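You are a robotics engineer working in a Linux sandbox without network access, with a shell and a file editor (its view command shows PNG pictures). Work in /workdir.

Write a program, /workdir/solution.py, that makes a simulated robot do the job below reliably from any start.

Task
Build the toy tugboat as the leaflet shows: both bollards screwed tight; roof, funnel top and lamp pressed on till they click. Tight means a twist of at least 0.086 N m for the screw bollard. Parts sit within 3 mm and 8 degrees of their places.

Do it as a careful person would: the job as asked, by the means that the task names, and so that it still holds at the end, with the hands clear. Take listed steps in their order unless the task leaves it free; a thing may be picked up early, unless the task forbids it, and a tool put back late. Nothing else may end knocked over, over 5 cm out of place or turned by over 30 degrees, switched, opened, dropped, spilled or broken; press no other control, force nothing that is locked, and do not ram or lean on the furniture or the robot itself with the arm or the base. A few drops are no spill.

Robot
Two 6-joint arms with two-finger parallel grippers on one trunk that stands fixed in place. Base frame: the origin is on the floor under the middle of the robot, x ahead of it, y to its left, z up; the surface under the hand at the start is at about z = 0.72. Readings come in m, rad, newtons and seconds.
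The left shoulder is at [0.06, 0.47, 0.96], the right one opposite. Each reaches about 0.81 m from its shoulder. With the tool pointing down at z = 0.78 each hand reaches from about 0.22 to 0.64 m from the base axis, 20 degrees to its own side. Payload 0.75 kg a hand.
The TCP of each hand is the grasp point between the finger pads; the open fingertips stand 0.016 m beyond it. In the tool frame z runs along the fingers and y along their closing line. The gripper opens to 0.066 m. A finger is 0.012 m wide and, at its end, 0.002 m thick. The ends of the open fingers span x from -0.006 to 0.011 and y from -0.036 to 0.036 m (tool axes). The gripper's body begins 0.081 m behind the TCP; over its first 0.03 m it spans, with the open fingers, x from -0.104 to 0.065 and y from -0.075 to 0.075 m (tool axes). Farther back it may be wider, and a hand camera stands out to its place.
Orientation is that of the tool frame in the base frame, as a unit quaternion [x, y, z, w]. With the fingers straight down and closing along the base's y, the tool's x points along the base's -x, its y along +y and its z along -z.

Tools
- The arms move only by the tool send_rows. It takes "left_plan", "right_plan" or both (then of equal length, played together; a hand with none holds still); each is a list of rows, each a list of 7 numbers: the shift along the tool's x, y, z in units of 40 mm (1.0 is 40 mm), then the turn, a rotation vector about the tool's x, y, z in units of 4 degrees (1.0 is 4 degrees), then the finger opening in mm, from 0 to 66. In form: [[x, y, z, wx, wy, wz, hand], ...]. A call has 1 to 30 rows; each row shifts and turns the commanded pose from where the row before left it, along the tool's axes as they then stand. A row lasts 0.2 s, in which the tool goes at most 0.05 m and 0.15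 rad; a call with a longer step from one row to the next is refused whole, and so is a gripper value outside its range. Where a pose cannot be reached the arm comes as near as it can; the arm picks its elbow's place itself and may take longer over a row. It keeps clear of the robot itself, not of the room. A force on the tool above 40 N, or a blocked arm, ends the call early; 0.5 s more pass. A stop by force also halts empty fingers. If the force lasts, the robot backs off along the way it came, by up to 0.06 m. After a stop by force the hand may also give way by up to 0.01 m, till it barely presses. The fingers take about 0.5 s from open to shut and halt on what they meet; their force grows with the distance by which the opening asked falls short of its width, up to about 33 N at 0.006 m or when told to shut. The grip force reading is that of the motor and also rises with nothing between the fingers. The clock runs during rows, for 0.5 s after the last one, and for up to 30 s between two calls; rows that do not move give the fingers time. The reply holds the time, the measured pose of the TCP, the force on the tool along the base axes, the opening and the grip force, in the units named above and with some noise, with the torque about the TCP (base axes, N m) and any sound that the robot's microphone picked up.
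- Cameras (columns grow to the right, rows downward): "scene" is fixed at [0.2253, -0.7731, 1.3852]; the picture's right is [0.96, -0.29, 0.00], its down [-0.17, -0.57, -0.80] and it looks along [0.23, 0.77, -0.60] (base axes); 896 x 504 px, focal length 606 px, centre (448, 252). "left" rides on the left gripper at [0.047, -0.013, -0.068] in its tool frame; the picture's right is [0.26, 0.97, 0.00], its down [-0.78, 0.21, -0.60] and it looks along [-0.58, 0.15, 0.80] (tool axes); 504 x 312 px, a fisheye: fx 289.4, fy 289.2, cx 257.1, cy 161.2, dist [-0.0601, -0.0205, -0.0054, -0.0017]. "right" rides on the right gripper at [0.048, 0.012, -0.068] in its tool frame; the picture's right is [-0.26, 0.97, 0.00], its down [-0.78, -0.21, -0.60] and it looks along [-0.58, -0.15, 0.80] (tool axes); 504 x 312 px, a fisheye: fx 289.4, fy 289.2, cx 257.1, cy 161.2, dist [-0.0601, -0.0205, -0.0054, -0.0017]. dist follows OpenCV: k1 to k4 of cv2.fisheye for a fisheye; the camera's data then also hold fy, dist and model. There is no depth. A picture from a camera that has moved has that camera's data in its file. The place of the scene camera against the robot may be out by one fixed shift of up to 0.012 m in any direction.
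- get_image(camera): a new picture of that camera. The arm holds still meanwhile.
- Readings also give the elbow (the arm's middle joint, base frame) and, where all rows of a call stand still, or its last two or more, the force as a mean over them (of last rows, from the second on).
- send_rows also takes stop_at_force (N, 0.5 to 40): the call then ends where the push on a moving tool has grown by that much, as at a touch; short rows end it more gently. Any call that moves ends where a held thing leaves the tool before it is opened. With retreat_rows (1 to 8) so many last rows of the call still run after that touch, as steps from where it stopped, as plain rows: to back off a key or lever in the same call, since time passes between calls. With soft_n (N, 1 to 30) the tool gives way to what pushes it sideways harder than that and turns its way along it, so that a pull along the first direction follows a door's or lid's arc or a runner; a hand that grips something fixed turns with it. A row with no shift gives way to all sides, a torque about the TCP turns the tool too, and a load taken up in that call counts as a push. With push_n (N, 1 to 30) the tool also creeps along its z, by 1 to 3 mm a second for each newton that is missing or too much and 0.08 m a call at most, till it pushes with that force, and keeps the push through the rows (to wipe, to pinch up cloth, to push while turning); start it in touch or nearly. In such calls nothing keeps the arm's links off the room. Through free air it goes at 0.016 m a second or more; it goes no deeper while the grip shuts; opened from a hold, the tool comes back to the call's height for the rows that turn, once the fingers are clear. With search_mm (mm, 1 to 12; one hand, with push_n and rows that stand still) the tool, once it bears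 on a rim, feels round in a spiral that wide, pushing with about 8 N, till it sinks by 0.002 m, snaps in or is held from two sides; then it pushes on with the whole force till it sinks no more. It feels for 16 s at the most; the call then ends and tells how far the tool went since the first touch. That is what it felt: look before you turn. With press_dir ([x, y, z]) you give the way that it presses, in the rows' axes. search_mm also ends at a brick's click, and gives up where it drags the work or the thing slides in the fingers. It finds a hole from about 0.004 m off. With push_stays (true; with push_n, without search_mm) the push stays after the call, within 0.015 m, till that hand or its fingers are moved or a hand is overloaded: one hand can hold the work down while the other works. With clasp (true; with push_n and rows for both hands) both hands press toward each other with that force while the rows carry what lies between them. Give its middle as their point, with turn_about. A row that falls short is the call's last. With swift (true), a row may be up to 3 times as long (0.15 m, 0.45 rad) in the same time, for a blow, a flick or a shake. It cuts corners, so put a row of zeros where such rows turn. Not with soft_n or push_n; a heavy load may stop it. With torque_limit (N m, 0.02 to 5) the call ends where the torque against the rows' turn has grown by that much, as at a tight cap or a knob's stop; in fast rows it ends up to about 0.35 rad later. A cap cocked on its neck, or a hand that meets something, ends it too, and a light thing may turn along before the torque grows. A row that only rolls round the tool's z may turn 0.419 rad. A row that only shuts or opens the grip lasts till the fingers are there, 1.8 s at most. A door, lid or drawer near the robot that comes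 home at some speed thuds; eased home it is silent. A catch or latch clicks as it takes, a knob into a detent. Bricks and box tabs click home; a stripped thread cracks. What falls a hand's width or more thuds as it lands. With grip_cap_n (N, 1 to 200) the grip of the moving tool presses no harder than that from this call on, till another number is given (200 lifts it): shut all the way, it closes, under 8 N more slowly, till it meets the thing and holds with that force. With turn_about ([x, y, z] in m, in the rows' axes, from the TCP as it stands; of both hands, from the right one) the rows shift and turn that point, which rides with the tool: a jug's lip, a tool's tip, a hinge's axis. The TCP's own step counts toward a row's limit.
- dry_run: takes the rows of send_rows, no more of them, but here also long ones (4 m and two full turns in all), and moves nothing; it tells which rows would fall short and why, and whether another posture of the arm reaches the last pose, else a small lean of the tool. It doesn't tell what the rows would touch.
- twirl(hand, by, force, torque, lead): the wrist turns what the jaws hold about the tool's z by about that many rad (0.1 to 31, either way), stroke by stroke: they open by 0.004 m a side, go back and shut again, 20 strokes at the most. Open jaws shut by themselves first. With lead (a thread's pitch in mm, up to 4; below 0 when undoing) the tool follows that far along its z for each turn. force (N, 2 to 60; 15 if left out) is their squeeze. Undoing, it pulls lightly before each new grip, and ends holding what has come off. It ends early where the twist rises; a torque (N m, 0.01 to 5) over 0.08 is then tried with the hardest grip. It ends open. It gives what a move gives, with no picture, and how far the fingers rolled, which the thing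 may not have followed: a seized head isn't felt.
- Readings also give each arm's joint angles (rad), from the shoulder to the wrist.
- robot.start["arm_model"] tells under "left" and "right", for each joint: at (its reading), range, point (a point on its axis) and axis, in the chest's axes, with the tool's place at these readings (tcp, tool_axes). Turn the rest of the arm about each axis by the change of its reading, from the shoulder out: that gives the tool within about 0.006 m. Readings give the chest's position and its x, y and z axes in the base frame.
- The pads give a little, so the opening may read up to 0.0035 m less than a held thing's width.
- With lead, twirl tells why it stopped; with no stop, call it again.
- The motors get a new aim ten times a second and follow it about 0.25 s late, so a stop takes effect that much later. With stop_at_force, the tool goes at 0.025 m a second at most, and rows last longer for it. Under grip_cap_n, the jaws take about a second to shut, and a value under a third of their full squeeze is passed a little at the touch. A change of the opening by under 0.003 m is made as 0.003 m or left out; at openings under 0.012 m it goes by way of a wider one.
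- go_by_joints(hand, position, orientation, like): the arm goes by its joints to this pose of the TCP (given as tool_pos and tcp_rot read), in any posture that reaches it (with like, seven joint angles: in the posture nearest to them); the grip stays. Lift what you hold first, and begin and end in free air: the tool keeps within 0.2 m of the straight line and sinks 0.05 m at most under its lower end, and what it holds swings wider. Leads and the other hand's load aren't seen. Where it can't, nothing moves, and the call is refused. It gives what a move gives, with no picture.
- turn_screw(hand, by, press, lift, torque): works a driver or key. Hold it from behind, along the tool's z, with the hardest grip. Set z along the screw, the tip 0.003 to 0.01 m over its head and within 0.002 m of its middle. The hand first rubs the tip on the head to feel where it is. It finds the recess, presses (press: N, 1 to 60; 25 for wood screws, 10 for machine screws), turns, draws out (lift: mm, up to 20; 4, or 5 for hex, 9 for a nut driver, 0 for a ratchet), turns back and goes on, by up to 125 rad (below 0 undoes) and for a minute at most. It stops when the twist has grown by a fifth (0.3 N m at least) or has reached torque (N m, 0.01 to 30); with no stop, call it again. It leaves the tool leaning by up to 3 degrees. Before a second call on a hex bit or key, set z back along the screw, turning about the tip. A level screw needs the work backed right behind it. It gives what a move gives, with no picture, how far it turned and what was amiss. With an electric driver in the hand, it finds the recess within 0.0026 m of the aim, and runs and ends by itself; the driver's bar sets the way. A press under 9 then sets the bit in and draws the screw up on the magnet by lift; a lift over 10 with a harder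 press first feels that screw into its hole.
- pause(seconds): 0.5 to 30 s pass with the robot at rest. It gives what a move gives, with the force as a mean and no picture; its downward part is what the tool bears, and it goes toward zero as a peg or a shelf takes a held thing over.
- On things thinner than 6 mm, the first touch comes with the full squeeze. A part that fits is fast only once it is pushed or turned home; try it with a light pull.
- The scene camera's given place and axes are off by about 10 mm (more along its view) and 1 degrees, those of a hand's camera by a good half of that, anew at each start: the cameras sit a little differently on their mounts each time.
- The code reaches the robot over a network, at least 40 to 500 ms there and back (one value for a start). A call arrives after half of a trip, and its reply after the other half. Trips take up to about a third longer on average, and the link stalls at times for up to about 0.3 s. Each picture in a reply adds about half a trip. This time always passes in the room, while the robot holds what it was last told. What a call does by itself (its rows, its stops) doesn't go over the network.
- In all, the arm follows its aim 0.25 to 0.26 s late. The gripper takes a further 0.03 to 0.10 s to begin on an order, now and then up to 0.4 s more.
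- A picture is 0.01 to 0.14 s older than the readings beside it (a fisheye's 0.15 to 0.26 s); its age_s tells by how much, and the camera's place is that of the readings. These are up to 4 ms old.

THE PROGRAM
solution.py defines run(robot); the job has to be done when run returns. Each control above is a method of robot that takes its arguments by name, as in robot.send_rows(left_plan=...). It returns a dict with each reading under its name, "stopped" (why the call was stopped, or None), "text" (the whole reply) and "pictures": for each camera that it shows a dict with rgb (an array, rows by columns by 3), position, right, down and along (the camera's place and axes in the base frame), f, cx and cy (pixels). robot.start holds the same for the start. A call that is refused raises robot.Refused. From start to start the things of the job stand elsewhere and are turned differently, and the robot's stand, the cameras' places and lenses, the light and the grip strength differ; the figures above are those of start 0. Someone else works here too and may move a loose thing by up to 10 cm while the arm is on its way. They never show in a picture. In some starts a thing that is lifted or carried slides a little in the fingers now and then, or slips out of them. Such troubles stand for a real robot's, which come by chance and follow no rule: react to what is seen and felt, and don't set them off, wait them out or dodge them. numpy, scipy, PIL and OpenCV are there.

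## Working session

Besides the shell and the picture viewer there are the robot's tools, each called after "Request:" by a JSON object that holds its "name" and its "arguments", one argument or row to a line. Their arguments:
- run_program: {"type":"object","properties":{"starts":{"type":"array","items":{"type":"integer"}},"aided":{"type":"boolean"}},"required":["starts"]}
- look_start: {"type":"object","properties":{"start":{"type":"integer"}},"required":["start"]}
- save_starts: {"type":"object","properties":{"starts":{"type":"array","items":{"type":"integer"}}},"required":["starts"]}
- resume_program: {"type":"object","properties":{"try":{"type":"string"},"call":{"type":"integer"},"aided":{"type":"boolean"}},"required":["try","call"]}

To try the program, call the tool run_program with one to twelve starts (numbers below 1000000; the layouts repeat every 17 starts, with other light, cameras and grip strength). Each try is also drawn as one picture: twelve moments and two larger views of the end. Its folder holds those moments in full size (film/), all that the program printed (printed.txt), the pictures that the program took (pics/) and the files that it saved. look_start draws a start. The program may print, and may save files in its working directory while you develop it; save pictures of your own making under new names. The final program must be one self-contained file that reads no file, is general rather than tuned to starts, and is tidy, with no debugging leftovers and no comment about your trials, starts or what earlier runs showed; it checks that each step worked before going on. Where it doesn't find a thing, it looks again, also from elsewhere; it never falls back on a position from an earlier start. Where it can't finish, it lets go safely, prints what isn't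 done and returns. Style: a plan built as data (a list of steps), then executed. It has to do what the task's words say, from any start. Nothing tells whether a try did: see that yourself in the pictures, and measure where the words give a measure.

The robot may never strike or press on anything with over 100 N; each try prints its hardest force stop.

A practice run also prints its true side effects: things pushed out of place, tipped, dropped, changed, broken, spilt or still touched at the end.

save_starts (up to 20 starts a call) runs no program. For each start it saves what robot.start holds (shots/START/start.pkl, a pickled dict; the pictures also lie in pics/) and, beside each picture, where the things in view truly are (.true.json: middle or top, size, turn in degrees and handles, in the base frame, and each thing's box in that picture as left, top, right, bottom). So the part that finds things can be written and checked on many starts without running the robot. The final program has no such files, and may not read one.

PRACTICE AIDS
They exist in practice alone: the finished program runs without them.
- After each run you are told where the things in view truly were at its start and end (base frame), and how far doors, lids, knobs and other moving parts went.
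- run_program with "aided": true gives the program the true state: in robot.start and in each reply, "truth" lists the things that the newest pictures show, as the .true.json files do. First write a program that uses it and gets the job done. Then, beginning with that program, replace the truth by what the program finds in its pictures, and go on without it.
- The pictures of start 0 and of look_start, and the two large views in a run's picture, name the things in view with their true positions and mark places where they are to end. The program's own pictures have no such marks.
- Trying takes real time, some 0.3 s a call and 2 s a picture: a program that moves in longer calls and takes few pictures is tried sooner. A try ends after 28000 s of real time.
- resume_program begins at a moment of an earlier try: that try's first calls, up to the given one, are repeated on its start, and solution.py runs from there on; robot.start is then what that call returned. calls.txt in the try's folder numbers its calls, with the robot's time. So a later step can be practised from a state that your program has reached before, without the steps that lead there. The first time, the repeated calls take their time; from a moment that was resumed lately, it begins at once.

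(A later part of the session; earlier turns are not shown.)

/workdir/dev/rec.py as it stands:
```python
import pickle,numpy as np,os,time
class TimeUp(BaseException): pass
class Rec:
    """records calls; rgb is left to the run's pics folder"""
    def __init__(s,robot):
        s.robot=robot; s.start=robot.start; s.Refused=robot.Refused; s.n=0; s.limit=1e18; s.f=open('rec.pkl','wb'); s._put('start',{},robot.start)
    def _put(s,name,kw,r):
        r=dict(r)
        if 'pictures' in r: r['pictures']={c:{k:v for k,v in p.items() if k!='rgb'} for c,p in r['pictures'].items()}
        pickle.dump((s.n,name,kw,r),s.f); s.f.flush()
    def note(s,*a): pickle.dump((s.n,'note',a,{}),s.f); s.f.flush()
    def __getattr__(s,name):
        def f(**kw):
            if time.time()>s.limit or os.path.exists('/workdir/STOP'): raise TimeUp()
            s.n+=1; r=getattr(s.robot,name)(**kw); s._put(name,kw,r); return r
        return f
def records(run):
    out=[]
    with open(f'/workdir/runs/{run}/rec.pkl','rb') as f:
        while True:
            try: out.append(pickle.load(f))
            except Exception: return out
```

Request:
{"name": "run_program", "arguments": {
  "starts": [104,107,327,309,305,322],
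  "aided": true
}}

```text
start 104: the program ran to its end; ended at 1024 s after 559 calls; force stops 0; side effects: none; picture: runs/042_start104/film.png
truly, at the start (base frame, m): ballast weight middle [0.56, 0.228, 0.738], turned -50.0 degrees; ballast weight middle [0.505, 0.298, 0.738], turned 143.0 degrees; toy tug deck middle [0.305, 0.085, 0.737], turned -89.0 degrees; toy tug cabin middle [0.534, -0.188, 0.771], turned -126.0 degrees; wheelhouse middle [0.564, -0.022, 0.746], turned -97.0 degrees; red funnel ring middle [0.464, -0.098, 0.735], turned 79.0 degrees; white funnel ring middle [0.377, -0.206, 0.735], turned -84.0 degrees; red funnel ring middle [0.297, -0.239, 0.735], turned -114.0 degrees; toy mast middle [0.275, -0.142, 0.761], turned -83.0 degrees; pennant middle [0.232, -0.257, 0.737], turned 94.0 degrees; life ring middle [0.512, 0.426, 0.733], turned 161.0 degrees; toy barrel middle [0.427, 0.288, 0.742], turned -32.0 degrees; life ring middle [0.261, 0.328, 0.733], turned -161.0 degrees; toy barrel middle [0.443, 0.333, 0.742], turned 110.0 degrees; paddle wheel middle [0.342, 0.297, 0.751], turned 179.0 degrees; screw bollard middle [0.335, 0.426, 0.738], turned 132.0 degrees
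truly, at the end (base frame, m): toy tug deck middle [0.461, 0.073, 0.781], turned -90.0 degrees; toy tug cabin middle [0.534, -0.188, 0.771], turned -126.0 degrees; wheelhouse middle [0.564, -0.022, 0.746], turned -97.0 degrees; red funnel ring middle [0.464, -0.098, 0.735], turned 79.0 degrees; white funnel ring middle [0.377, -0.206, 0.735], turned -84.0 degrees; red funnel ring middle [0.297, -0.239, 0.735], turned -114.0 degrees; toy mast middle [0.275, -0.142, 0.761], turned -83.0 degrees; pennant middle [0.232, -0.257, 0.737], turned 94.0 degrees; life ring middle [0.512, 0.426, 0.733], turned 161.0 degrees; toy barrel middle [0.398, 0.245, 0.742], turned 37.0 degrees; life ring middle [0.261, 0.328, 0.733], turned -161.0 degrees; toy barrel middle [0.443, 0.333, 0.742], turned 110.0 degrees; paddle wheel middle [0.342, 0.297, 0.751], turned 179.0 degrees; screw bollard middle [0.461, 0.183, 0.788], turned 91.0 degrees; screw bollard middle [0.459, -0.031, 0.788], turned -147.0 degrees; wheelhouse roof middle [0.435, -0.21, 0.739], turned -89.0 degrees
fore bollard: the bollard did not come tight
undone [] astray []

start 107: the program ran to its end; ended at 991 s after 529 calls; force stops 0; side effects: none; picture: runs/042_start107/film.png
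truly, at the start (base frame, m): ballast weight middle [0.552, -0.019, 0.738], turned 179.0 degrees; ballast weight middle [0.388, 0.139, 0.738], turned 5.0 degrees; toy tug deck middle [0.305, -0.115, 0.737], turned -89.0 degrees; toy tug cabin middle [0.538, -0.407, 0.771], turned 121.0 degrees; wheelhouse middle [0.435, -0.32, 0.746], turned -88.0 degrees; red funnel ring middle [0.548, -0.299, 0.735], turned -75.0 degrees; white funnel ring middle [0.355, -0.429, 0.735], turned -89.0 degrees; red funnel ring middle [0.391, -0.373, 0.735], turned -99.0 degrees; toy mast middle [0.275, -0.342, 0.761], turned -83.0 degrees; pennant middle [0.338, -0.339, 0.737], turned 134.0 degrees; life ring middle [0.405, 0.199, 0.733], turned -137.0 degrees; toy barrel middle [0.344, 0.109, 0.742], turned 0.0 degrees; life ring middle [0.28, 0.127, 0.733], turned -83.0 degrees; toy barrel middle [0.27, 0.068, 0.742], turned -95.0 degrees; paddle wheel middle [0.525, 0.165, 0.751], turned -89.0 degrees; screw bollard middle [0.501, 0.22, 0.738], turned 5.0 degrees
truly, at the end (base frame, m): toy tug deck middle [0.462, -0.128, 0.781], turned -91.0 degrees; toy tug cabin middle [0.538, -0.407, 0.771], turned 121.0 degrees; wheelhouse middle [0.435, -0.32, 0.746], turned -88.0 degrees; red funnel ring middle [0.548, -0.299, 0.735], turned -75.0 degrees; white funnel ring middle [0.355, -0.429, 0.735], turned -89.0 degrees; red funnel ring middle [0.391, -0.373, 0.735], turned -99.0 degrees; toy mast middle [0.275, -0.342, 0.761], turned -83.0 degrees; pennant middle [0.338, -0.339, 0.737], turned 134.0 degrees; life ring middle [0.405, 0.199, 0.733], turned -137.0 degrees; toy barrel middle [0.344, 0.109, 0.742], turned 0.0 degrees; life ring middle [0.28, 0.127, 0.733], turned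 -83.0 degrees; toy barrel middle [0.27, 0.068, 0.742], turned -95.0 degrees; paddle wheel middle [0.525, 0.165, 0.751], turned -89.0 degrees; screw bollard middle [0.462, -0.019, 0.788], turned 7.0 degrees; screw bollard middle [0.46, -0.233, 0.788], turned -88.0 degrees; wheelhouse roof middle [0.412, -0.446, 0.739], turned -89.0 degrees
undone [] astray []

start 327: the program ran to its end; ended at 1063 s after 595 calls; force stops 0; side effects: none; picture: runs/042_start327/film.png
truly, at the start (base frame, m): ballast weight middle [0.59, 0.372, 0.738], turned 28.0 degrees; ballast weight middle [0.353, 0.279, 0.738], turned -167.0 degrees; toy tug deck middle [0.405, 0.035, 0.737], turned -89.0 degrees; toy tug cabin middle [0.625, -0.23, 0.771], turned -88.0 degrees; wheelhouse middle [0.547, -0.192, 0.746], turned -1.0 degrees; red funnel ring middle [0.455, -0.155, 0.735], turned -86.0 degrees; white funnel ring middle [0.458, -0.265, 0.735], turned 72.0 degrees; red funnel ring middle [0.404, -0.279, 0.735], turned -176.0 degrees; toy mast middle [0.375, -0.192, 0.761], turned -83.0 degrees; pennant middle [0.348, -0.243, 0.737], turned -55.0 degrees; life ring middle [0.38, 0.345, 0.733], turned -91.0 degrees; toy barrel middle [0.378, 0.234, 0.742], turned 37.0 degrees; life ring middle [0.436, 0.28, 0.733], turned 70.0 degrees; toy barrel middle [0.556, 0.32, 0.742], turned -20.0 degrees; paddle wheel middle [0.62, 0.292, 0.751], turned -18.0 degrees; screw bollard middle [0.51, 0.363, 0.738], turned -120.0 degrees
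truly, at the end (base frame, m): toy tug deck middle [0.561, 0.022, 0.781], turned -90.0 degrees; toy tug cabin middle [0.625, -0.23, 0.771], turned -88.0 degrees; wheelhouse middle [0.547, -0.192, 0.746], turned -1.0 degrees; red funnel ring middle [0.455, -0.155, 0.735], turned -86.0 degrees; white funnel ring middle [0.458, -0.265, 0.735], turned 72.0 degrees; red funnel ring middle [0.404, -0.279, 0.735], turned -176.0 degrees; toy mast middle [0.375, -0.192, 0.761], turned -83.0 degrees; pennant middle [0.348, -0.243, 0.737], turned -55.0 degrees; toy barrel middle [0.378, 0.234, 0.742], turned 36.0 degrees; life ring middle [0.436, 0.28, 0.733], turned 69.0 degrees; toy barrel middle [0.556, 0.32, 0.742], turned -20.0 degrees; paddle wheel middle [0.62, 0.292, 0.751], turned -18.0 degrees; screw bollard middle [0.561, -0.083, 0.788], turned -94.0 degrees; screw bollard middle [0.561, 0.131, 0.788], turned 114.0 degrees; wheelhouse roof middle [0.535, -0.26, 0.739], turned -89.0 degrees; funnel top middle [0.375, -0.14, 0.736], turned -94.0 degrees
deck: the left arm was stopped: stopped in row 5 (left hand): the held thing left the tool; the commanded pose is now the measured one
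undone [] astray []

start 309: the program ran to its end; ended at 1014 s after 462 calls; force stops 0; side effects: none; picture: runs/042_start309/film.png
truly, at the start (base frame, m): ballast weight middle [0.297, 0.378, 0.738], turned -10.0 degrees; ballast weight middle [0.453, 0.274, 0.738], turned -101.0 degrees; toy tug deck middle [0.355, 0.035, 0.737], turned -89.0 degrees; toy tug cabin middle [0.575, -0.23, 0.771], turned -88.0 degrees; wheelhouse middle [0.395, -0.146, 0.746], turned -171.0 degrees; red funnel ring middle [0.281, -0.19, 0.735], turned -113.0 degrees; white funnel ring middle [0.28, -0.287, 0.735], turned 59.0 degrees; red funnel ring middle [0.608, -0.084, 0.735], turned -30.0 degrees; toy mast middle [0.325, -0.192, 0.761], turned -83.0 degrees; pennant middle [0.453, -0.162, 0.737], turned 50.0 degrees; life ring middle [0.353, 0.37, 0.733], turned -30.0 degrees; toy barrel middle [0.555, 0.247, 0.742], turned 93.0 degrees; life ring middle [0.399, 0.264, 0.733], turned 136.0 degrees; toy barrel middle [0.332, 0.286, 0.742], turned 87.0 degrees; paddle wheel middle [0.534, 0.327, 0.751], turned 25.0 degrees; screw bollard middle [0.607, 0.196, 0.738], turned -49.0 degrees
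truly, at the end (base frame, m): toy tug deck middle [0.512, 0.021, 0.781], turned -90.0 degrees; toy tug cabin middle [0.556, -0.178, 0.771], turned -88.0 degrees; wheelhouse middle [0.395, -0.146, 0.746], turned -171.0 degrees; red funnel ring middle [0.281, -0.19, 0.735], turned -113.0 degrees; white funnel ring middle [0.28, -0.287, 0.735], turned 59.0 degrees; red funnel ring middle [0.608, -0.084, 0.735], turned -30.0 degrees; toy mast middle [0.325, -0.192, 0.761], turned -83.0 degrees; pennant middle [0.453, -0.162, 0.737], turned 50.0 degrees; life ring middle [0.353, 0.37, 0.733], turned -30.0 degrees; toy barrel middle [0.555, 0.247, 0.742], turned 93.0 degrees; life ring middle [0.399, 0.264, 0.733], turned 136.0 degrees; toy barrel middle [0.332, 0.286, 0.742], turned 87.0 degrees; paddle wheel middle [0.534, 0.327, 0.751], turned 25.0 degrees; screw bollard middle [0.511, -0.084, 0.788], turned -43.0 degrees; screw bollard middle [0.512, 0.13, 0.788], turned -11.0 degrees; wheelhouse roof middle [0.489, -0.274, 0.739], turned -39.0 degrees
undone [] astray []

start 305: the program ran to its end; ended at 998 s after 435 calls; force stops 0; side effects: none; picture: runs/042_start305/film.png
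truly, at the start (base frame, m): ballast weight middle [0.61, 0.374, 0.738], turned -38.0 degrees; ballast weight middle [0.455, 0.238, 0.738], turned -154.0 degrees; toy tug deck middle [0.355, 0.035, 0.737], turned -89.0 degrees; toy tug cabin middle [0.575, -0.23, 0.771], turned -88.0 degrees; wheelhouse middle [0.485, -0.17, 0.746], turned -88.0 degrees; red funnel ring middle [0.609, -0.025, 0.735], turned 11.0 degrees; white funnel ring middle [0.394, -0.168, 0.735], turned 168.0 degrees; red funnel ring middle [0.405, -0.217, 0.735], turned -95.0 degrees; toy mast middle [0.325, -0.192, 0.761], turned -83.0 degrees; pennant middle [0.328, -0.238, 0.737], turned 0.0 degrees; life ring middle [0.33, 0.345, 0.733], turned -91.0 degrees; toy barrel middle [0.449, 0.319, 0.742], turned -101.0 degrees; life ring middle [0.33, 0.277, 0.733], turned -83.0 degrees; toy barrel middle [0.408, 0.306, 0.742], turned -166.0 degrees; paddle wheel middle [0.582, 0.265, 0.751], turned 27.0 degrees; screw bollard middle [0.52, 0.378, 0.738], turned -60.0 degrees
truly, at the end (base frame, m): toy tug deck middle [0.509, 0.022, 0.781], turned -92.0 degrees; toy tug cabin middle [0.575, -0.23, 0.771], turned -88.0 degrees; wheelhouse middle [0.485, -0.17, 0.746], turned -88.0 degrees; red funnel ring middle [0.609, -0.025, 0.735], turned 11.0 degrees; white funnel ring middle [0.394, -0.168, 0.735], turned 167.0 degrees; red funnel ring middle [0.405, -0.217, 0.735], turned -95.0 degrees; toy mast middle [0.325, -0.192, 0.761], turned -83.0 degrees; pennant middle [0.328, -0.238, 0.737], turned 0.0 degrees; life ring middle [0.33, 0.345, 0.733], turned -91.0 degrees; toy barrel middle [0.449, 0.319, 0.742], turned -101.0 degrees; life ring middle [0.33, 0.277, 0.733], turned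 -83.0 degrees; toy barrel middle [0.408, 0.306, 0.742], turned -166.0 degrees; paddle wheel middle [0.582, 0.265, 0.751], turned 27.0 degrees; screw bollard middle [0.512, 0.132, 0.788], turned -111.0 degrees; screw bollard middle [0.507, -0.082, 0.788], turned -8.0 degrees; wheelhouse roof middle [0.485, -0.26, 0.739], turned -89.0 degrees
fore bollard: the bollard is not where it was
undone [] astray []

start 322: the program ran to its end; ended at 897 s after 424 calls; force stops 0; side effects: none; picture: runs/042_start322/film.png
truly, at the start (base frame, m): ballast weight middle [0.61, 0.374, 0.738], turned -38.0 degrees; ballast weight middle [0.455, 0.238, 0.738], turned -154.0 degrees; toy tug deck middle [0.355, 0.035, 0.737], turned -89.0 degrees; toy tug cabin middle [0.575, -0.23, 0.771], turned -88.0 degrees; wheelhouse middle [0.485, -0.17, 0.746], turned -88.0 degrees; red funnel ring middle [0.609, -0.025, 0.735], turned 11.0 degrees; white funnel ring middle [0.394, -0.168, 0.735], turned 168.0 degrees; red funnel ring middle [0.405, -0.217, 0.735], turned -95.0 degrees; toy mast middle [0.325, -0.192, 0.761], turned -83.0 degrees; pennant middle [0.328, -0.238, 0.737], turned 0.0 degrees; life ring middle [0.33, 0.345, 0.733], turned -91.0 degrees; toy barrel middle [0.449, 0.319, 0.742], turned -101.0 degrees; life ring middle [0.33, 0.277, 0.733], turned -83.0 degrees; toy barrel middle [0.408, 0.306, 0.742], turned -166.0 degrees; paddle wheel middle [0.582, 0.265, 0.751], turned 27.0 degrees; screw bollard middle [0.52, 0.378, 0.738], turned -60.0 degrees
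truly, at the end (base frame, m): toy tug deck middle [0.512, 0.022, 0.781], turned -88.0 degrees; toy tug cabin middle [0.575, -0.23, 0.771], turned -88.0 degrees; wheelhouse middle [0.485, -0.17, 0.746], turned -88.0 degrees; red funnel ring middle [0.609, -0.025, 0.735], turned 11.0 degrees; white funnel ring middle [0.394, -0.168, 0.735], turned 167.0 degrees; red funnel ring middle [0.405, -0.217, 0.735], turned -95.0 degrees; toy mast middle [0.325, -0.192, 0.761], turned -83.0 degrees; pennant middle [0.328, -0.238, 0.737], turned 0.0 degrees; life ring middle [0.33, 0.345, 0.733], turned -91.0 degrees; toy barrel middle [0.449, 0.319, 0.742], turned -101.0 degrees; life ring middle [0.33, 0.277, 0.733], turned -83.0 degrees; toy barrel middle [0.408, 0.306, 0.742], turned -166.0 degrees; paddle wheel middle [0.582, 0.265, 0.751], turned 27.0 degrees; screw bollard middle [0.508, 0.132, 0.788], turned -106.0 degrees; screw bollard middle [0.514, -0.082, 0.788], turned 27.0 degrees; wheelhouse roof middle [0.485, -0.26, 0.739], turned -89.0 degrees
undone [] astray []
```

```bash
cd /workdir; for s in 104 107; do echo == $s; awk '/STEP aft bollard/,/STEP port barrel/' runs/042_start$s/log.txt | grep "screw\|stroke\|!!\|sits\|STEP" | awk '/stroke: to go/{printf " togo %s\n",$NF; next} /stroke/{printf "%s", $0; next} {print}' | cut -c1-170; done
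```

```text
== 104
 153 STEP aft bollard
 176   sits? [113.1 110.5 112.1] 0.26 6.46 0.41 None/boat/[0.6 0.9 0.6] o0176
 179   screw left 25 0.00 [-0.3 -0.3 7.3 -0.2 0.3 -0.0] to go 36.49
 185     stroke 24 False 0.06 H [15.5 0.7 0.7 0.2] 0.72 24.40 [3.1 -1.5 -3.2]  None togo 33.37
 191     stroke 24 False -0.00 H [1.5 1.5 1.8 0.8] 0.53 24.40 [0.6 -2.4 -1.0]  None togo 30.25
 197     stroke 24 False 0.02 H [1.8 1.8 1.9 1.3] 1.65 24.40 [4.0 -2.7 -0.3]  None togo 27.13
 203     stroke 24 False 0.07 H [1.2 1.2 1.3 0.7] 2.19 24.60 [3.6 -1.2 -0.8]  None togo 24.01
 209     stroke 24 False 0.04 H [1.8 1.8 1.4 0.8] 2.94 24.60 [3.2 -0.8 0.1]  None togo 20.89
 215     stroke 24 False 0.04 H [1.5 1.5 2.1 1.0] 4.10 24.60 [3.6 -1.4 -0.5]  None togo 17.77
 221     stroke 24 False 0.06 H [1.4 1.4 1.5 0.6] 4.33 24.80 [2.4 -0.4 1.2]  None togo 14.65
 227     stroke 24 False 0.05 H [1.4 1.4 1.4 0.7] 2.98 24.80 [3.8 -2.5 -0.1]  None togo 11.53
 233     stroke 24 False 0.04 H [1.2 1.2 1.7 1.1] 4.22 24.80 [3.0 -0.5 0.0]  None togo 8.41
 239     stroke 24 False 0.08 H [1.7 1.7 2.3 1.7] 4.61 24.60 [4.3 -1.2 -0.6]  None togo 5.29
 245     stroke 24 False 0.02 H [1.5 1.5 1.6 0.8] 3.61 24.80 [3.0 -2.5 0.5]  None togo 2.17
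 251     stroke 24 False 0.11 H [1.9 1.9 2.1 1.2] 2.82 24.60 [2.1 -1.1 0.3]  None togo -0.95
 257     stroke 5 True -0.19 H [1.4 1.4 1.4 0.9] 1.48 24.40 [0.7 0.4 4.1]  None togo -1.60
 263     stroke 3 False 0.25 H [0.8 0.8 0.9 0.4] 0.56 24.80 [-3.5 2.3 2.7] TEST None togo -1.99
 268   sits? [113.5 111.6 112.0] 0.42 -0.06 0.22 None/boat/[-0.6 1.9 0.1] o0268
 268 STEP fore bollard
 304   sits? [135.2 135.1 136.6] 0.62 6.87 1.24 None/boat/[0.7 2.5 0.4] o0304
 309   screw right 25 0.00 [-1.0 0.1 5.9 0.9 1.3 149.4] to go 29.63
 314     stroke 24 False 0.06 H [15.6 -4.8 -2.4 -4.8] 0.83 24.10 [2.9 3.2 -3.2]  None togo 26.51
 320     stroke 24 False 0.07 H [0.4 0.4 3.9 3.1] 1.16 24.40 [3.7 3.6 0.6]  None togo 23.39
 326     stroke 24 False 0.07 H [-0.2 -0.2 2.4 -0.6] 0.44 24.40 [3.7 2.9 -0.2]  None togo 20.27
 332     stroke 24 False 0.03 H [-0.6 -0.6 1.3 -1.2] 0.85 24.40 [-1.1 0.2 -3.7]  None togo 17.15
 338     stroke 24 False 0.05 H [1.0 1.0 2.6 0.4] 1.93 24.40 [3.0 3.1 2.0]  None togo 14.03
 344     stroke 24 False 0.08 H [0.3 0.3 0.1 -0.8] 1.96 24.40 [3.6 3.0 -0.1]  None togo 10.91
 350     stroke 24 False 0.02 H [-0.5 -0.5 1.8 -0.2] 0.74 24.40 [2.3 2.2 0.6]  None togo 7.79
 356     stroke 24 False 0.03 H [0.6 0.6 0.6 0.3] 0.73 24.40 [-0.6 2.0 -4.9]  None togo 4.67
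 362     stroke 24 False 0.05 H [0.3 0.3 2.0 -0.3] 1.72 24.40 [4.5 4.0 -0.9]  None togo 1.55
 368     stroke 24 False 0.03 H [0.6 0.6 0.7 1.2] 0.95 24.40 [-1.1 -0.7 -0.3]  None togo -1.57
 374     stroke 24 False 0.08 H [-0.2 -0.2 -0.1 4.8] 0.48 24.40 [-0.1 -0.4 -2.8]  None togo -4.69
 380     stroke 24 False 0.08 H [-0.2 -0.2 0.0 -0.3] 1.15 24.40 [3.9 3.7 -1.8]  None togo -7.81
 386     stroke 15 True -0.21 H [-0.5 -0.5 0.1 -0.7] 0.39 24.40 [-3.8 -4.2 0.1]  None togo -9.76
 392     stroke 3 False 0.10 H [-1.1 -1.1 0.1 0.1] 2.56 24.60 [-6.9 -6.5 0.6] TEST None togo -10.15
 398     stroke 3 False 0.04 H [-0.8 -0.8 0.1 -0.3] 1.10 24.60 [-3.3 -4.1 0.9] TEST None togo -10.54
 404     stroke 0 True -0.09 H [-0.5 -0.5 1.3 1.1] 0.19 24.40 [1.5 3.1 2.7]  None togo -10.54
 410     stroke 3 False 0.10 H [-1.7 -1.7 -2.2 -2.3] 1.29 24.60 [-5.8 -6.7 1.7] TEST None togo -10.93
 416     stroke 3 False 0.08 H [-0.8 -0.8 0.2 -0.8] 1.95 24.60 [-5.6 -5.7 -0.6] TEST None togo -11.32
 422     stroke 0 True -0.15 H [-1.2 -1.2 -0.9 -1.2] 1.38 24.40 [3.4 4.3 4.2]  None togo -11.32
 428     stroke 3 False 0.12 H [1.2 1.2 0.6 0.6] 0.56 24.60 [-4.8 -4.7 -0.2] TEST None togo -11.71
 434     stroke 3 False 0.09 H [-1.2 -1.2 -1.1 -0.9] 1.21 24.60 [-4.1 -4.1 -0.7] TEST None togo -12.10
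 440     stroke 3 False 0.11 H [-0.6 -0.6 -0.3 -0.4] 0.94 24.60 [-2.9 -3.2 0.9] TEST None togo -12.49
 446     stroke 3 False 0.11 H [1.5 1.5 0.1 -0.8] 1.53 24.80 [-0.7 -0.5 4.5] TEST None togo -12.88
 452     stroke 3 False 0.12 H [0.6 0.6 0.6 0.8] 1.05 24.60 [-3.4 -5.5 0.8] TEST None togo -13.27
 458     stroke 3 False 0.06 H [-0.9 -0.9 -0.9 -1.3] 1.35 24.80 [-1.2 0.6 7.1] TEST None togo -13.66
 464     stroke 0 True -0.21 H [-0.7 -0.7 -0.7 -0.5] 1.08 24.40 [-0.5 -1.2 -0.4]  None togo -13.66
 470     stroke 3 False 0.13 H [0.8 0.8 -2.4 -2.1] 1.46 24.60 [-2.9 -4.5 0.2] TEST None togo -14.05
 476     stroke 3 False 0.13 H [-0.9 -0.9 -0.1 -1.0] 1.77 24.80 [-5.0 -7.0 -0.4] TEST None togo -14.44
 482     stroke 3 False 0.09 H [-1.9 -1.9 3.3 -0.8] 1.63 24.80 [-0.7 -0.8 6.6] TEST None togo -14.83
 488     stroke 3 False 0.06 H [-1.0 -1.0 -0.3 -1.2] 1.53 24.80 [0.4 1.1 7.4] TEST None togo -15.22
 494     stroke 0 True -0.09 H [0.0 0.0 2.3 2.3] 0.49 24.40 [3.8 4.5 3.6]  None togo -15.22
 503     stroke 3 False 0.12 H [-6.4 0.2 -0.4 -0.0] 0.54 24.60 [-1.2 -1.7 1.4] TEST None togo -15.61
 507 !! setback fore bollard the bollard did not come tight
 509 STEP fore bollard
 513   sits? [108.2 49.9 109.2] 1.89 -1.11 0.55 None/boat/[0.5 2.5 0.4] o0513
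 516   sits? [107.6 53.7 107.6] 1.33 -0.96 0.47 None/boat/[0.4 2.1 0.1] o0516
 519   screw right 25 0.00 [-1.3 0.3 -1.1 0.2 -0.3 0.3] to go 0.00
 523     !stroke amiss 12.31 -4.08 -8.09 togo 0.00
 529     stroke 2 True -0.17 H [-1.2 -1.2 0.1 0.4] 0.28 24.40 [0.6 1.7 0.1]  None togo -0.26
 535     stroke 3 False 0.24 H [-0.1 -0.1 0.2 0.6] 2.12 24.60 [-3.9 -3.2 -1.3] TEST None togo -0.65
 540   sits? [112.0 111.7 114.0] 0.95 -0.90 0.56 None/boat/[0.5 1.6 -0.4] o0540
== 107
 212 STEP aft bollard
 239   sits? [114.6 112.9 112.8] 0.56 6.25 0.47 None/boat/[1.4 2.7 0.3] o0239
 244   screw right 19 10.00 [-0.7 -0.4 7.0 0.3 -0.2 0.0] to go 35.26
 249     stroke 18 False 0.07 H [14.1 -3.4 -5.4 -5.6] 1.48 24.30 [-4.7 -6.2 3.2]  None togo 32.92
 255     stroke 18 False 0.02 H [-0.8 -0.8 -0.8 -1.5] 0.61 24.60 [-4.9 -7.5 2.4]  None togo 30.58
 261     stroke 18 False 0.01 H [-0.7 -0.7 -0.7 -0.8] 1.12 24.30 [-3.6 -5.7 1.0]  None togo 28.24
 267     stroke 18 False 0.06 H [-1.2 -1.2 -1.5 -1.8] 2.39 24.60 [-4.9 -4.2 1.8]  None togo 25.90
 273     stroke 18 False 0.01 H [-1.3 -1.3 -1.7 -1.9] 1.91 24.30 [-3.7 -5.0 1.3]  None togo 23.56
 279     stroke 18 False 0.04 H [-1.8 -1.8 -2.7 -2.5] 1.94 24.60 [-3.7 -5.1 1.4]  None togo 21.22
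 285     stroke 18 False 0.01 H [-1.7 -1.7 -2.0 -2.5] 2.25 24.30 [-4.3 -6.3 1.4]  None togo 18.88
 291     stroke 18 False 0.05 H [-1.3 -1.3 -0.9 -1.6] 2.32 24.60 [-1.9 -2.0 0.0]  None togo 16.54
 297     stroke 18 False 0.01 H [-0.8 -0.8 -0.5 -0.9] 2.31 24.30 [-2.4 -4.4 1.1]  None togo 14.20
 303     stroke 18 False 0.04 H [-1.3 -1.3 -0.6 -1.0] 2.63 24.60 [-3.6 -3.1 0.4]  None togo 11.86
 309     stroke 18 False 0.07 H [-1.0 -1.0 -0.9 -1.3] 2.32 24.30 [-3.3 -4.4 0.3]  None togo 9.52
 315     stroke 18 False 0.06 H [-0.9 -0.9 -0.6 -1.0] 2.17 24.90 [-5.2 -5.0 1.7]  None togo 7.18
 321     stroke 18 False 0.07 H [-2.2 -2.2 -1.6 -2.1] 2.93 24.30 [-4.8 -5.7 2.2]  None togo 4.84
 327     stroke 18 False 0.05 H [-1.0 -1.0 -1.3 -1.8] 3.08 24.60 [-0.4 0.5 7.1]  None togo 2.50
 333     stroke 18 False 0.03 H [-0.8 -0.8 -1.5 -1.6] 3.01 24.30 [-3.3 -4.6 0.9]  None togo 0.16
 339     stroke 18 False 0.01 H [-2.5 -2.5 -2.3 -2.5] 4.40 24.60 [-4.5 -4.7 1.6]  None togo -2.18
 345     stroke 5 True -0.08 H [-2.1 -2.1 -2.1 -2.1] 1.35 24.60 [-1.2 -0.2 -1.0]  None togo -2.83
 351     stroke 3 False 0.19 H [-1.7 -1.7 -1.6 -1.6] 1.19 24.60 [4.4 5.5 -1.1] TEST None togo -3.22
 356   sits? [110.8 110.0 110.6] 0.70 -0.29 0.78 None/boat/[-0.6 1.6 0.1] o0356
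 356 STEP fore bollard
 408   sits? [113.0 113.6 112.5] 0.72 6.55 0.54 None/boat/[0.3 1.1 -0.6] o0408
 411   screw right 25 0.00 [-0.4 -0.7 6.3 0.5 0.1 0.0] to go 31.84
 418     stroke 24 False 0.07 H [13.0 1.5 1.4 0.6] 1.12 24.30 [2.5 1.8 -2.0]  None togo 28.72
 425     stroke 24 False 0.10 H [2.4 0.5 0.8 0.1] 2.19 24.30 [1.5 -0.2 -1.0]  None togo 25.60
 431     stroke 24 False 0.04 H [1.8 1.8 1.7 1.1] 2.54 24.30 [1.0 2.0 -1.1]  None togo 22.48
 438     stroke 24 False 0.06 H [1.9 1.7 1.9 1.2] 1.65 24.30 [2.2 0.5 0.1]  None togo 19.36
 445     stroke 24 False 0.07 H [1.4 2.1 2.2 1.3] 2.11 24.30 [1.0 0.5 -0.3]  None togo 16.24
 451     stroke 24 False 0.06 H [1.2 1.2 1.1 0.8] 3.36 24.30 [3.3 0.3 -0.4]  None togo 13.12
 458     stroke 24 False 0.05 H [2.2 1.0 1.0 0.4] 2.71 24.30 [0.0 -0.3 -0.4]  None togo 10.00
 465     stroke 24 False 0.04 H [2.0 2.0 2.1 1.2] 2.59 24.30 [-0.3 -1.0 -0.6]  None togo 6.88
 472     stroke 24 False 0.04 H [1.8 1.6 1.9 1.1] 2.82 24.30 [0.1 -0.4 0.2]  None togo 3.76
 479     stroke 24 False 0.09 H [1.9 1.6 1.9 1.1] 2.45 24.30 [1.9 0.4 0.2]  None togo 0.64
 486     stroke 24 False 0.09 H [2.1 2.2 2.4 1.5] 3.92 24.30 [2.2 -0.9 0.1]  None togo -2.48
 493     stroke 24 False 0.04 H [1.2 0.7 1.2 0.5] 2.01 24.30 [0.6 0.7 -2.4]  None togo -5.60
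 499     stroke 2 True -0.19 H [1.6 1.6 1.4 1.3] 1.91 24.30 [-0.6 0.6 0.2]  None togo -5.86
 505     stroke 3 False 0.24 H [0.1 0.1 -0.8 -0.6] 0.97 24.60 [-3.9 -3.3 0.3] TEST None togo -6.25
 510   sits? [117.7 117.1 116.9] 0.74 -0.89 0.65 None/boat/[1.0 1.8 -0.7] o0510
```

```bash
cd /workdir; cat dev/t69.py; ls runs/042_start104 | grep -v "^o0\|^state" | head; for s in 327 309 305 322; do echo == $s; awk '/STEP aft bollard/,/STEP port barrel/' runs/042_start$s/log.txt | grep "screw\|stroke\|!!\|sits\|STEP" | awk '/stroke: to go/{printf " togo %s\n",$NF; next} /stroke/{printf "%s", $0; next} {print}' | grep "True\|TEST\|amiss\|screw\|!!" | cut -c1-170; done
```

```text
from harness import *
from rec import records
run,side,a,b=sys.argv[1],sys.argv[2],int(sys.argv[3]),int(sys.argv[4]); key=sys.argv[5] if len(sys.argv)>5 else 'zzz'
for n,name,kw,r in records(run):
    if a<=n<=b and name!='note':
        plan=kw.get(side+'_plan',[])
        t=[(x['centre'],x['yaw'],x['tilt']) for x in r.get('truth',[]) if key in x['name'] and 'centre' in x]
        print(n,name,len(plan),plan and round(plan[-1][6],1),{k:v for k,v in kw.items() if k in('grip_cap_n','torque_limit')},r.get('clock'),r.get(side+'_tool_pos'),r.get(side+'_opening'),r.get(side+'_grip_force'),r.get(side+'_ft_torque'),r.get('heard') or '',t)
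base
calls.txt
film
film.png
log.txt
pics
printed.txt
rec.pkl
solution.py
== 327
 216   screw left 21 10.00 [-0.1 0.1 7.2 0.4 -0.1 0.0] to go 36.39
 306     stroke 12 True -0.19 H [2.1 2.1 2.3 1.5] 1.13 24.40 [-1.6 1.3 0.5]  None togo -1.57
 312     stroke 3 False 0.13 H [0.4 0.4 0.9 0.6] 0.52 24.40 [4.3 -3.4 -0.3] TEST None togo -1.96
 318     stroke 3 False 0.14 H [0.1 0.1 0.0 -0.1] 0.47 24.40 [4.4 -3.2 -0.1] TEST None togo -2.35
 324     stroke 3 False 0.06 H [0.4 0.4 0.6 0.3] 0.98 24.40 [5.8 -4.4 -0.2] TEST None togo -2.74
 330     stroke 0 True -0.23 H [-0.0 -0.0 -0.6 -0.3] 2.06 24.40 [-5.6 3.0 -2.1]  None togo -2.74
 337     stroke 3 False 0.17 H [4.2 -4.5 -3.1 -3.9] 0.94 24.40 [3.7 -4.9 0.1] TEST None togo -3.13
 343     stroke 3 False 0.21 H [-0.1 -0.1 -0.3 -0.2] 0.46 24.40 [5.0 -3.8 -0.9] TEST None togo -3.52
 378   screw right 15 20.00 [0.3 0.5 6.8 0.4 -0.1 -0.0] to go 34.23
 439     !stroke amiss 5.44 -1.17 -6.96 togo 21.49
 526     !stroke amiss 5.20 -4.37 -5.86 togo 3.29
 549     !stroke amiss 4.43 -4.69 -6.69 togo -0.35
 563     stroke 10 True -0.16 H [4.4 -3.2 -3.7 -4.1] 2.33 24.40 [0.7 1.4 3.1]  None togo -3.47
 571     stroke 3 False 0.30 H [3.9 0.2 0.4 0.3] 1.96 24.40 [7.0 3.6 -0.4] TEST None togo -3.86
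== 309
 198   screw left 24 0.00 [-0.7 -0.0 6.8 0.9 -0.1 0.0] to go 34.08
 276     stroke 17 True -0.15 H [0.3 0.3 0.6 0.2] 1.60 24.10 [0.7 -0.5 0.5]  None togo -4.01
 282     stroke 3 False 0.23 H [-0.4 -0.4 -0.0 0.0] 1.30 24.80 [-4.6 3.9 0.4] TEST None togo -4.40
 319   screw right 21 10.00 [-0.0 -0.5 6.6 0.2 -0.1 106.1] to go 33.07
 394     !stroke amiss -1.49 -6.18 -5.71 togo 7.07
 430     stroke 11 True -0.14 H [-1.9 -1.9 -4.7 -5.6] 1.13 24.10 [0.7 0.4 1.9]  None togo -4.76
 438     stroke 3 False 0.27 H [-2.3 -5.9 -3.2 -3.4] 1.82 24.50 [5.1 3.4 -2.1] TEST None togo -5.15
== 305
 182   screw left 25 0.00 [-0.5 -0.0 6.6 0.4 -0.1 0.0] to go 33.26
 262     stroke 4 True -0.20 H [1.5 1.8 1.9 1.8] 0.51 24.40 [1.2 0.6 -0.1]  None togo -4.70
 268     stroke 3 False 0.18 H [1.3 1.3 1.4 1.4] 2.24 24.70 [-2.6 2.8 0.9] TEST None togo -5.09
 274     stroke 3 False 0.19 H [1.5 1.5 1.9 1.7] 0.54 24.40 [-2.9 3.3 -0.1] TEST None togo -5.48
 283 !! setback fore bollard the bollard is not where it was
 334   screw right 25 5.00 [-0.6 0.6 6.7 0.4 0.1 -0.0] to go 33.54
 405     stroke 24 True 0.07 H [-0.0 -0.0 -0.2 -0.8] 1.87 24.40 [0.5 -0.7 0.4]  None togo -3.90
 411     stroke 3 False 0.23 H [-0.8 -0.8 -2.4 -2.3] 2.54 24.70 [6.2 6.1 -1.6] TEST None togo -4.29
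== 322
 185   screw left 25 0.00 [-0.1 -0.3 7.2 0.4 -0.3 59.7] to go 36.22
 262     stroke 4 True -0.12 H [-0.3 -0.3 -0.2 -0.5] 0.20 24.50 [0.7 -1.3 -0.1]  None togo -1.74
 268     stroke 3 False 0.18 H [-0.4 -0.4 -0.2 -0.0] 0.70 24.50 [-1.5 1.7 1.4] TEST None togo -2.13
 307   screw right 23 5.00 [0.4 -0.5 7.0 1.5 -1.0 -30.1] to go 35.11
 394     stroke 5 True -0.13 H [0.7 0.7 0.5 0.5] 1.60 24.70 [-4.2 -3.7 -2.6]  None togo -2.72
 400     stroke 3 False 0.24 H [1.1 1.1 0.3 0.6] 1.14 24.30 [3.7 1.9 -0.9] TEST None togo -3.11
```

```bash
cd /workdir/dev; cat > t80.py <<'EOF'
from harness import *
from rec import records
run,side,a,b=sys.argv[1],sys.argv[2],int(sys.argv[3]),int(sys.argv[4])
for n,name,kw,r in records(run):
    if a<=n<=b and name!='note':
        plan=kw.get(side+'_plan',[])
        t=[(round(x['yaw'],1)) for x in r.get('truth',[]) if 'bollard' in x['name'] and 'yaw' in x]
        print(n,name[:6],len(plan),plan and round(sum(p[5] for p in plan)*4,1),plan and round(plan[-1][6],1),{k[:4]:v for k,v in kw.items() if k in('grip_cap_n','torque_limit')},r.get('clock'),np.round(r.get(side+'_joint angles',[0]*7),3)[[0,1,3,4,5,6]].tolist(),r.get(side+'_opening'),r.get(side+'_grip_force'),r.get(side+'_ft_torque'),r.get('heard') or '',t,(r.get('stopped') or '')[:110])
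EOF
python3 t80.py 042_start104 right 383 430; python3 t80.py 042_start104 right 526 536
```

```text
383 go_by_ 0 [] [] {} 787.0 [0.817, 1.08, 0.653, 0.035, 1.388, 1.559] 0.0353 0.1 [-0.04, -0.01, 0.03]  [92.0] 
384 send_r 26 -179.0 35.1 {} 792.9 [0.831, 1.1, 0.602, 0.023, 1.414, -1.534] 0.0353 0.1 [-0.02, 0.11, -0.02]  [92.0] 
385 send_r 1 0.0 0.0 {'grip': 20} 794.2 [0.834, 1.091, 0.616, 0.024, 1.412, -1.543] 0.0244 18.5 [-0.02, -0.08, -0.05]  [92.0] 
386 send_r 25 179.8 0.0 {'torq': 0.13} 799.6 [0.82, 1.122, 0.557, 0.033, 1.438, 0.457] 0.0244 19.1 [0.03, -0.05, -0.21]  [92.0] stopped in row 18 (right hand): the torque grew by the amount asked; the commanded pose is now the measured on
387 send_r 2 -0.1 0.0 {} 800.9 [0.82, 1.124, 0.548, 0.033, 1.445, 0.452] 0.0244 18.8 [-0.15, 0.0, -0.12]  [92.0] 
388 send_r 1 0.0 35.1 {} 801.8 [0.82, 1.124, 0.557, 0.033, 1.435, 0.443] 0.0353 0.0 [-0.02, 0.01, -0.02]  [92.0] 
389 go_by_ 0 [] [] {} 802.6 [0.82, 1.122, 0.555, 0.033, 1.44, 0.443] 0.0353 0.0 [0.02, -0.03, 0.02]  [92.0] 
390 send_r 17 -114.8 35.1 {} 806.7 [0.829, 1.089, 0.625, 0.026, 1.401, -1.539] 0.0353 0.1 [-0.05, 0.01, 0.02]  [92.0] 
391 send_r 1 0.0 0.0 {'grip': 20} 808.0 [0.829, 1.08, 0.637, 0.026, 1.396, -1.539] 0.0244 18.8 [-0.1, 0.18, 0.0]  [92.0] 
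392 send_r 4 23.0 0.0 {} 809.5 [0.833, 1.103, 0.592, 0.03, 1.429, -1.154] 0.0246 19.0 [0.06, -0.05, 0.1]  [92.0] 
393 send_r 2 -0.4 0.0 {} 810.5 [0.833, 1.107, 0.586, 0.03, 1.431, -1.15] 0.0244 18.5 [0.13, -0.12, -0.05]  [92.0] 
394 send_r 1 0.0 35.1 {} 811.6 [0.833, 1.11, 0.586, 0.028, 1.436, -1.15] 0.0355 0.1 [0.03, -0.01, 0.05]  [92.0] 
395 go_by_ 0 [] [] {} 812.5 [0.833, 1.11, 0.571, 0.026, 1.447, -1.15] 0.0355 0.0 [-0.01, 0.04, -0.02]  [92.0] 
396 send_r 5 -22.2 35.1 {} 814.1 [0.829, 1.091, 0.618, 0.03, 1.407, -1.541] 0.0355 0.1 [-0.01, 0.1, -0.06]  [92.0] 
397 send_r 1 0.0 0.0 {'grip': 20} 815.6 [0.827, 1.087, 0.623, 0.033, 1.405, -1.545] 0.0244 18.3 [-0.06, 0.18, 0.03]  [92.0] 
398 send_r 3 22.4 0.0 {} 816.9 [0.831, 1.114, 0.571, 0.024, 1.44, -1.162] 0.0246 19.5 [-0.1, 0.09, 0.04]  [92.0] 
399 send_r 2 -0.8 0.0 {} 817.9 [0.831, 1.115, 0.572, 0.024, 1.436, -1.159] 0.0244 18.6 [-0.02, 0.05, -0.06]  [92.0] 
400 send_r 1 0.0 35.1 {} 819.0 [0.831, 1.115, 0.581, 0.024, 1.436, -1.159] 0.0355 0.1 [0.0, 0.07, -0.04]  [92.0] 
401 go_by_ 0 [] [] {} 819.9 [0.831, 1.121, 0.581, 0.024, 1.431, -1.159] 0.0355 0.1 [-0.05, 0.03, 0.02]  [92.0] 
402 send_r 5 -21.8 35.1 {} 821.5 [0.831, 1.098, 0.606, 0.03, 1.412, -1.536] 0.0355 0.1 [0.01, 0.02, -0.03]  [92.0] 
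403 send_r 1 0.0 0.0 {'grip': 20} 822.8 [0.829, 1.093, 0.611, 0.033, 1.414, -1.545] 0.0244 19.0 [-0.12, 0.03, -0.06]  [92.0] 
404 send_r 24 179.3 0.0 {'torq': 0.13} 823.9 [0.829, 1.096, 0.604, 0.031, 1.417, -1.497] 0.0244 18.9 [-0.05, -0.01, -0.09]  [92.0] stopped in row 3 (right hand): the torque grew by the amount asked; the commanded pose is now the measured one
405 send_r 2 -0.1 0.0 {} 824.9 [0.829, 1.093, 0.609, 0.033, 1.414, -1.503] 0.0244 19.3 [0.03, -0.04, -0.1]  [92.0] 
406 send_r 1 0.0 35.1 {} 825.8 [0.829, 1.093, 0.607, 0.033, 1.415, -1.503] 0.0353 0.0 [0.02, 0.0, 0.01]  [92.0] 
407 go_by_ 0 [] [] {} 826.7 [0.829, 1.091, 0.613, 0.033, 1.412, -1.503] 0.0353 0.2 [0.01, -0.02, -0.03]  [92.0] 
408 send_r 2 -2.8 35.1 {} 827.8 [0.829, 1.094, 0.616, 0.024, 1.403, -1.541] 0.0353 0.1 [-0.04, 0.01, -0.03]  [92.0] 
409 send_r 1 0.0 0.0 {'grip': 20} 829.1 [0.829, 1.094, 0.62, 0.024, 1.401, -1.545] 0.0244 18.3 [-0.08, 0.04, -0.04]  [92.0] 
410 send_r 4 22.9 0.0 {} 830.6 [0.831, 1.119, 0.567, 0.028, 1.44, -1.155] 0.0246 19.4 [0.03, -0.05, 0.1]  [92.0] 
411 send_r 2 -0.5 0.0 {} 831.6 [0.831, 1.121, 0.567, 0.028, 1.438, -1.152] 0.0246 18.7 [0.08, -0.1, -0.03]  [92.0] 
412 send_r 1 0.0 35.1 {} 832.5 [0.831, 1.121, 0.567, 0.028, 1.44, -1.154] 0.0355 0.0 [0.02, -0.02, -0.04]  [92.0] 
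413 go_by_ 0 [] [] {} 833.4 [0.831, 1.117, 0.548, 0.026, 1.456, -1.154] 0.0355 0.0 [0.01, -0.03, 0.01]  [92.0] 
414 send_r 5 -22.1 35.1 {} 835.1 [0.831, 1.093, 0.618, 0.03, 1.41, -1.536] 0.0355 0.1 [-0.02, 0.0, -0.04]  [92.0] 
415 send_r 1 0.0 0.0 {'grip': 20} 836.3 [0.831, 1.087, 0.623, 0.031, 1.407, -1.545] 0.0244 18.8 [0.01, -0.04, -0.04]  [92.0] 
416 send_r 4 22.9 0.0 {} 837.8 [0.831, 1.103, 0.597, 0.024, 1.424, -1.157] 0.0246 19.5 [0.01, 0.02, 0.08]  [92.0] 
417 send_r 2 -0.8 0.0 {} 838.9 [0.831, 1.108, 0.588, 0.024, 1.429, -1.155] 0.0246 19.4 [-0.08, 0.04, -0.01]  [92.0] 
418 send_r 1 0.0 35.1 {} 839.9 [0.831, 1.107, 0.592, 0.023, 1.431, -1.155] 0.0355 0.1 [0.06, -0.01, 0.0]  [92.0] 
419 go_by_ 0 [] [] {} 840.8 [0.831, 1.105, 0.574, 0.023, 1.445, -1.155] 0.0355 0.0 [0.02, -0.03, 0.02]  [92.0] 
420 send_r 5 -22.3 35.1 {} 842.5 [0.831, 1.089, 0.623, 0.03, 1.401, -1.543] 0.0355 0.0 [-0.03, 0.04, -0.02]  [92.0] 
421 send_r 1 0.0 0.0 {'grip': 20} 843.7 [0.831, 1.086, 0.63, 0.03, 1.401, -1.543] 0.0244 19.1 [-0.18, 0.18, 0.01]  [92.0] 
422 send_r 25 179.6 0.0 {'torq': 0.13} 844.8 [0.831, 1.093, 0.618, 0.028, 1.41, -1.51] 0.0244 18.9 [-0.09, 0.04, -0.15]  [91.0] stopped in row 3 (right hand): the torque grew by the amount asked; the commanded pose is now the measured one
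423 send_r 2 -0.1 0.0 {} 845.9 [0.831, 1.091, 0.62, 0.028, 1.408, -1.511] 0.0244 18.7 [-0.1, 0.11, -0.08]  [92.0] 
424 send_r 1 0.0 35.1 {} 846.8 [0.831, 1.091, 0.621, 0.028, 1.408, -1.515] 0.0353 0.1 [-0.04, 0.02, -0.06]  [92.0] 
425 go_by_ 0 [] [] {} 847.7 [0.831, 1.089, 0.627, 0.024, 1.405, -1.515] 0.0353 0.1 [0.02, -0.02, -0.01]  [92.0] 
426 send_r 2 -1.5 35.1 {} 848.7 [0.831, 1.089, 0.618, 0.03, 1.407, -1.541] 0.0353 0.1 [0.0, -0.04, -0.03]  [92.0] 
427 send_r 1 0.0 0.0 {'grip': 20} 850.0 [0.829, 1.089, 0.618, 0.03, 1.407, -1.541] 0.0244 18.5 [-0.13, 0.09, 0.01]  [92.0] 
428 send_r 4 22.9 0.0 {} 851.5 [0.829, 1.101, 0.592, 0.031, 1.424, -1.162] 0.0246 19.0 [-0.01, -0.05, 0.12]  [92.0] 
429 send_r 2 -1.2 0.0 {} 852.5 [0.829, 1.105, 0.588, 0.031, 1.426, -1.155] 0.0244 18.7 [0.1, -0.13, -0.13]  [92.0] 
430 send_r 1 0.0 35.1 {} 853.4 [0.829, 1.11, 0.588, 0.03, 1.431, -1.159] 0.0355 0.1 [0.06, 0.0, -0.06]  [92.0] 
526 go_by_ 0 [] [] {} 974.4 [0.831, 1.126, 0.578, 0.03, 1.431, -0.764] 0.0347 0.1 [-0.01, 0.01, 0.02]  [91.0] 
527 send_r 2 -0.1 35.1 {} 975.5 [0.827, 1.11, 0.583, 0.038, 1.414, -0.768] 0.0347 0.0 [-0.03, 0.04, -0.03]  [91.0] 
528 send_r 1 0.0 0.0 {'grip': 20} 976.8 [0.827, 1.107, 0.585, 0.038, 1.419, -0.768] 0.0248 18.5 [0.06, -0.01, 0.0]  [92.0] 
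529 send_r 25 178.9 0.0 {'torq': 0.13} 978.8 [0.827, 1.124, 0.55, 0.033, 1.44, -0.489] 0.0244 17.6 [-0.07, -0.02, -0.17]  [92.0] stopped in row 4 (right hand): the torque grew by the amount asked; the commanded pose is now the measured one
530 send_r 2 0.0 0.0 {} 979.9 [0.827, 1.122, 0.552, 0.035, 1.438, -0.497] 0.0244 17.5 [-0.05, 0.06, -0.03]  [92.0] 
531 send_r 1 0.0 35.1 {} 981.0 [0.827, 1.122, 0.553, 0.035, 1.435, -0.499] 0.0355 0.0 [-0.06, 0.04, -0.04]  [92.0] 
532 go_by_ 0 [] [] {} 981.8 [0.827, 1.121, 0.555, 0.035, 1.435, -0.501] 0.0355 0.1 [0.05, -0.04, -0.03]  [92.0] 
533 send_r 4 -16.0 35.1 {} 983.3 [0.831, 1.105, 0.588, 0.031, 1.415, -0.763] 0.0355 0.0 [-0.01, -0.01, -0.04]  [92.0] 
534 send_r 1 0.0 0.0 {'grip': 20} 984.6 [0.831, 1.103, 0.59, 0.031, 1.417, -0.763] 0.0248 18.7 [-0.03, -0.06, -0.06]  [91.0] 
535 send_r 4 23.5 0.0 {} 986.0 [0.829, 1.126, 0.543, 0.037, 1.445, -0.387] 0.0246 17.9 [0.06, -0.06, 0.24]  [91.0] 
536 send_r 2 -1.1 0.0 {} 987.1 [0.829, 1.124, 0.55, 0.037, 1.44, -0.384] 0.0246 17.7 [0.05, -0.02, 0.0]  [91.0] 
```

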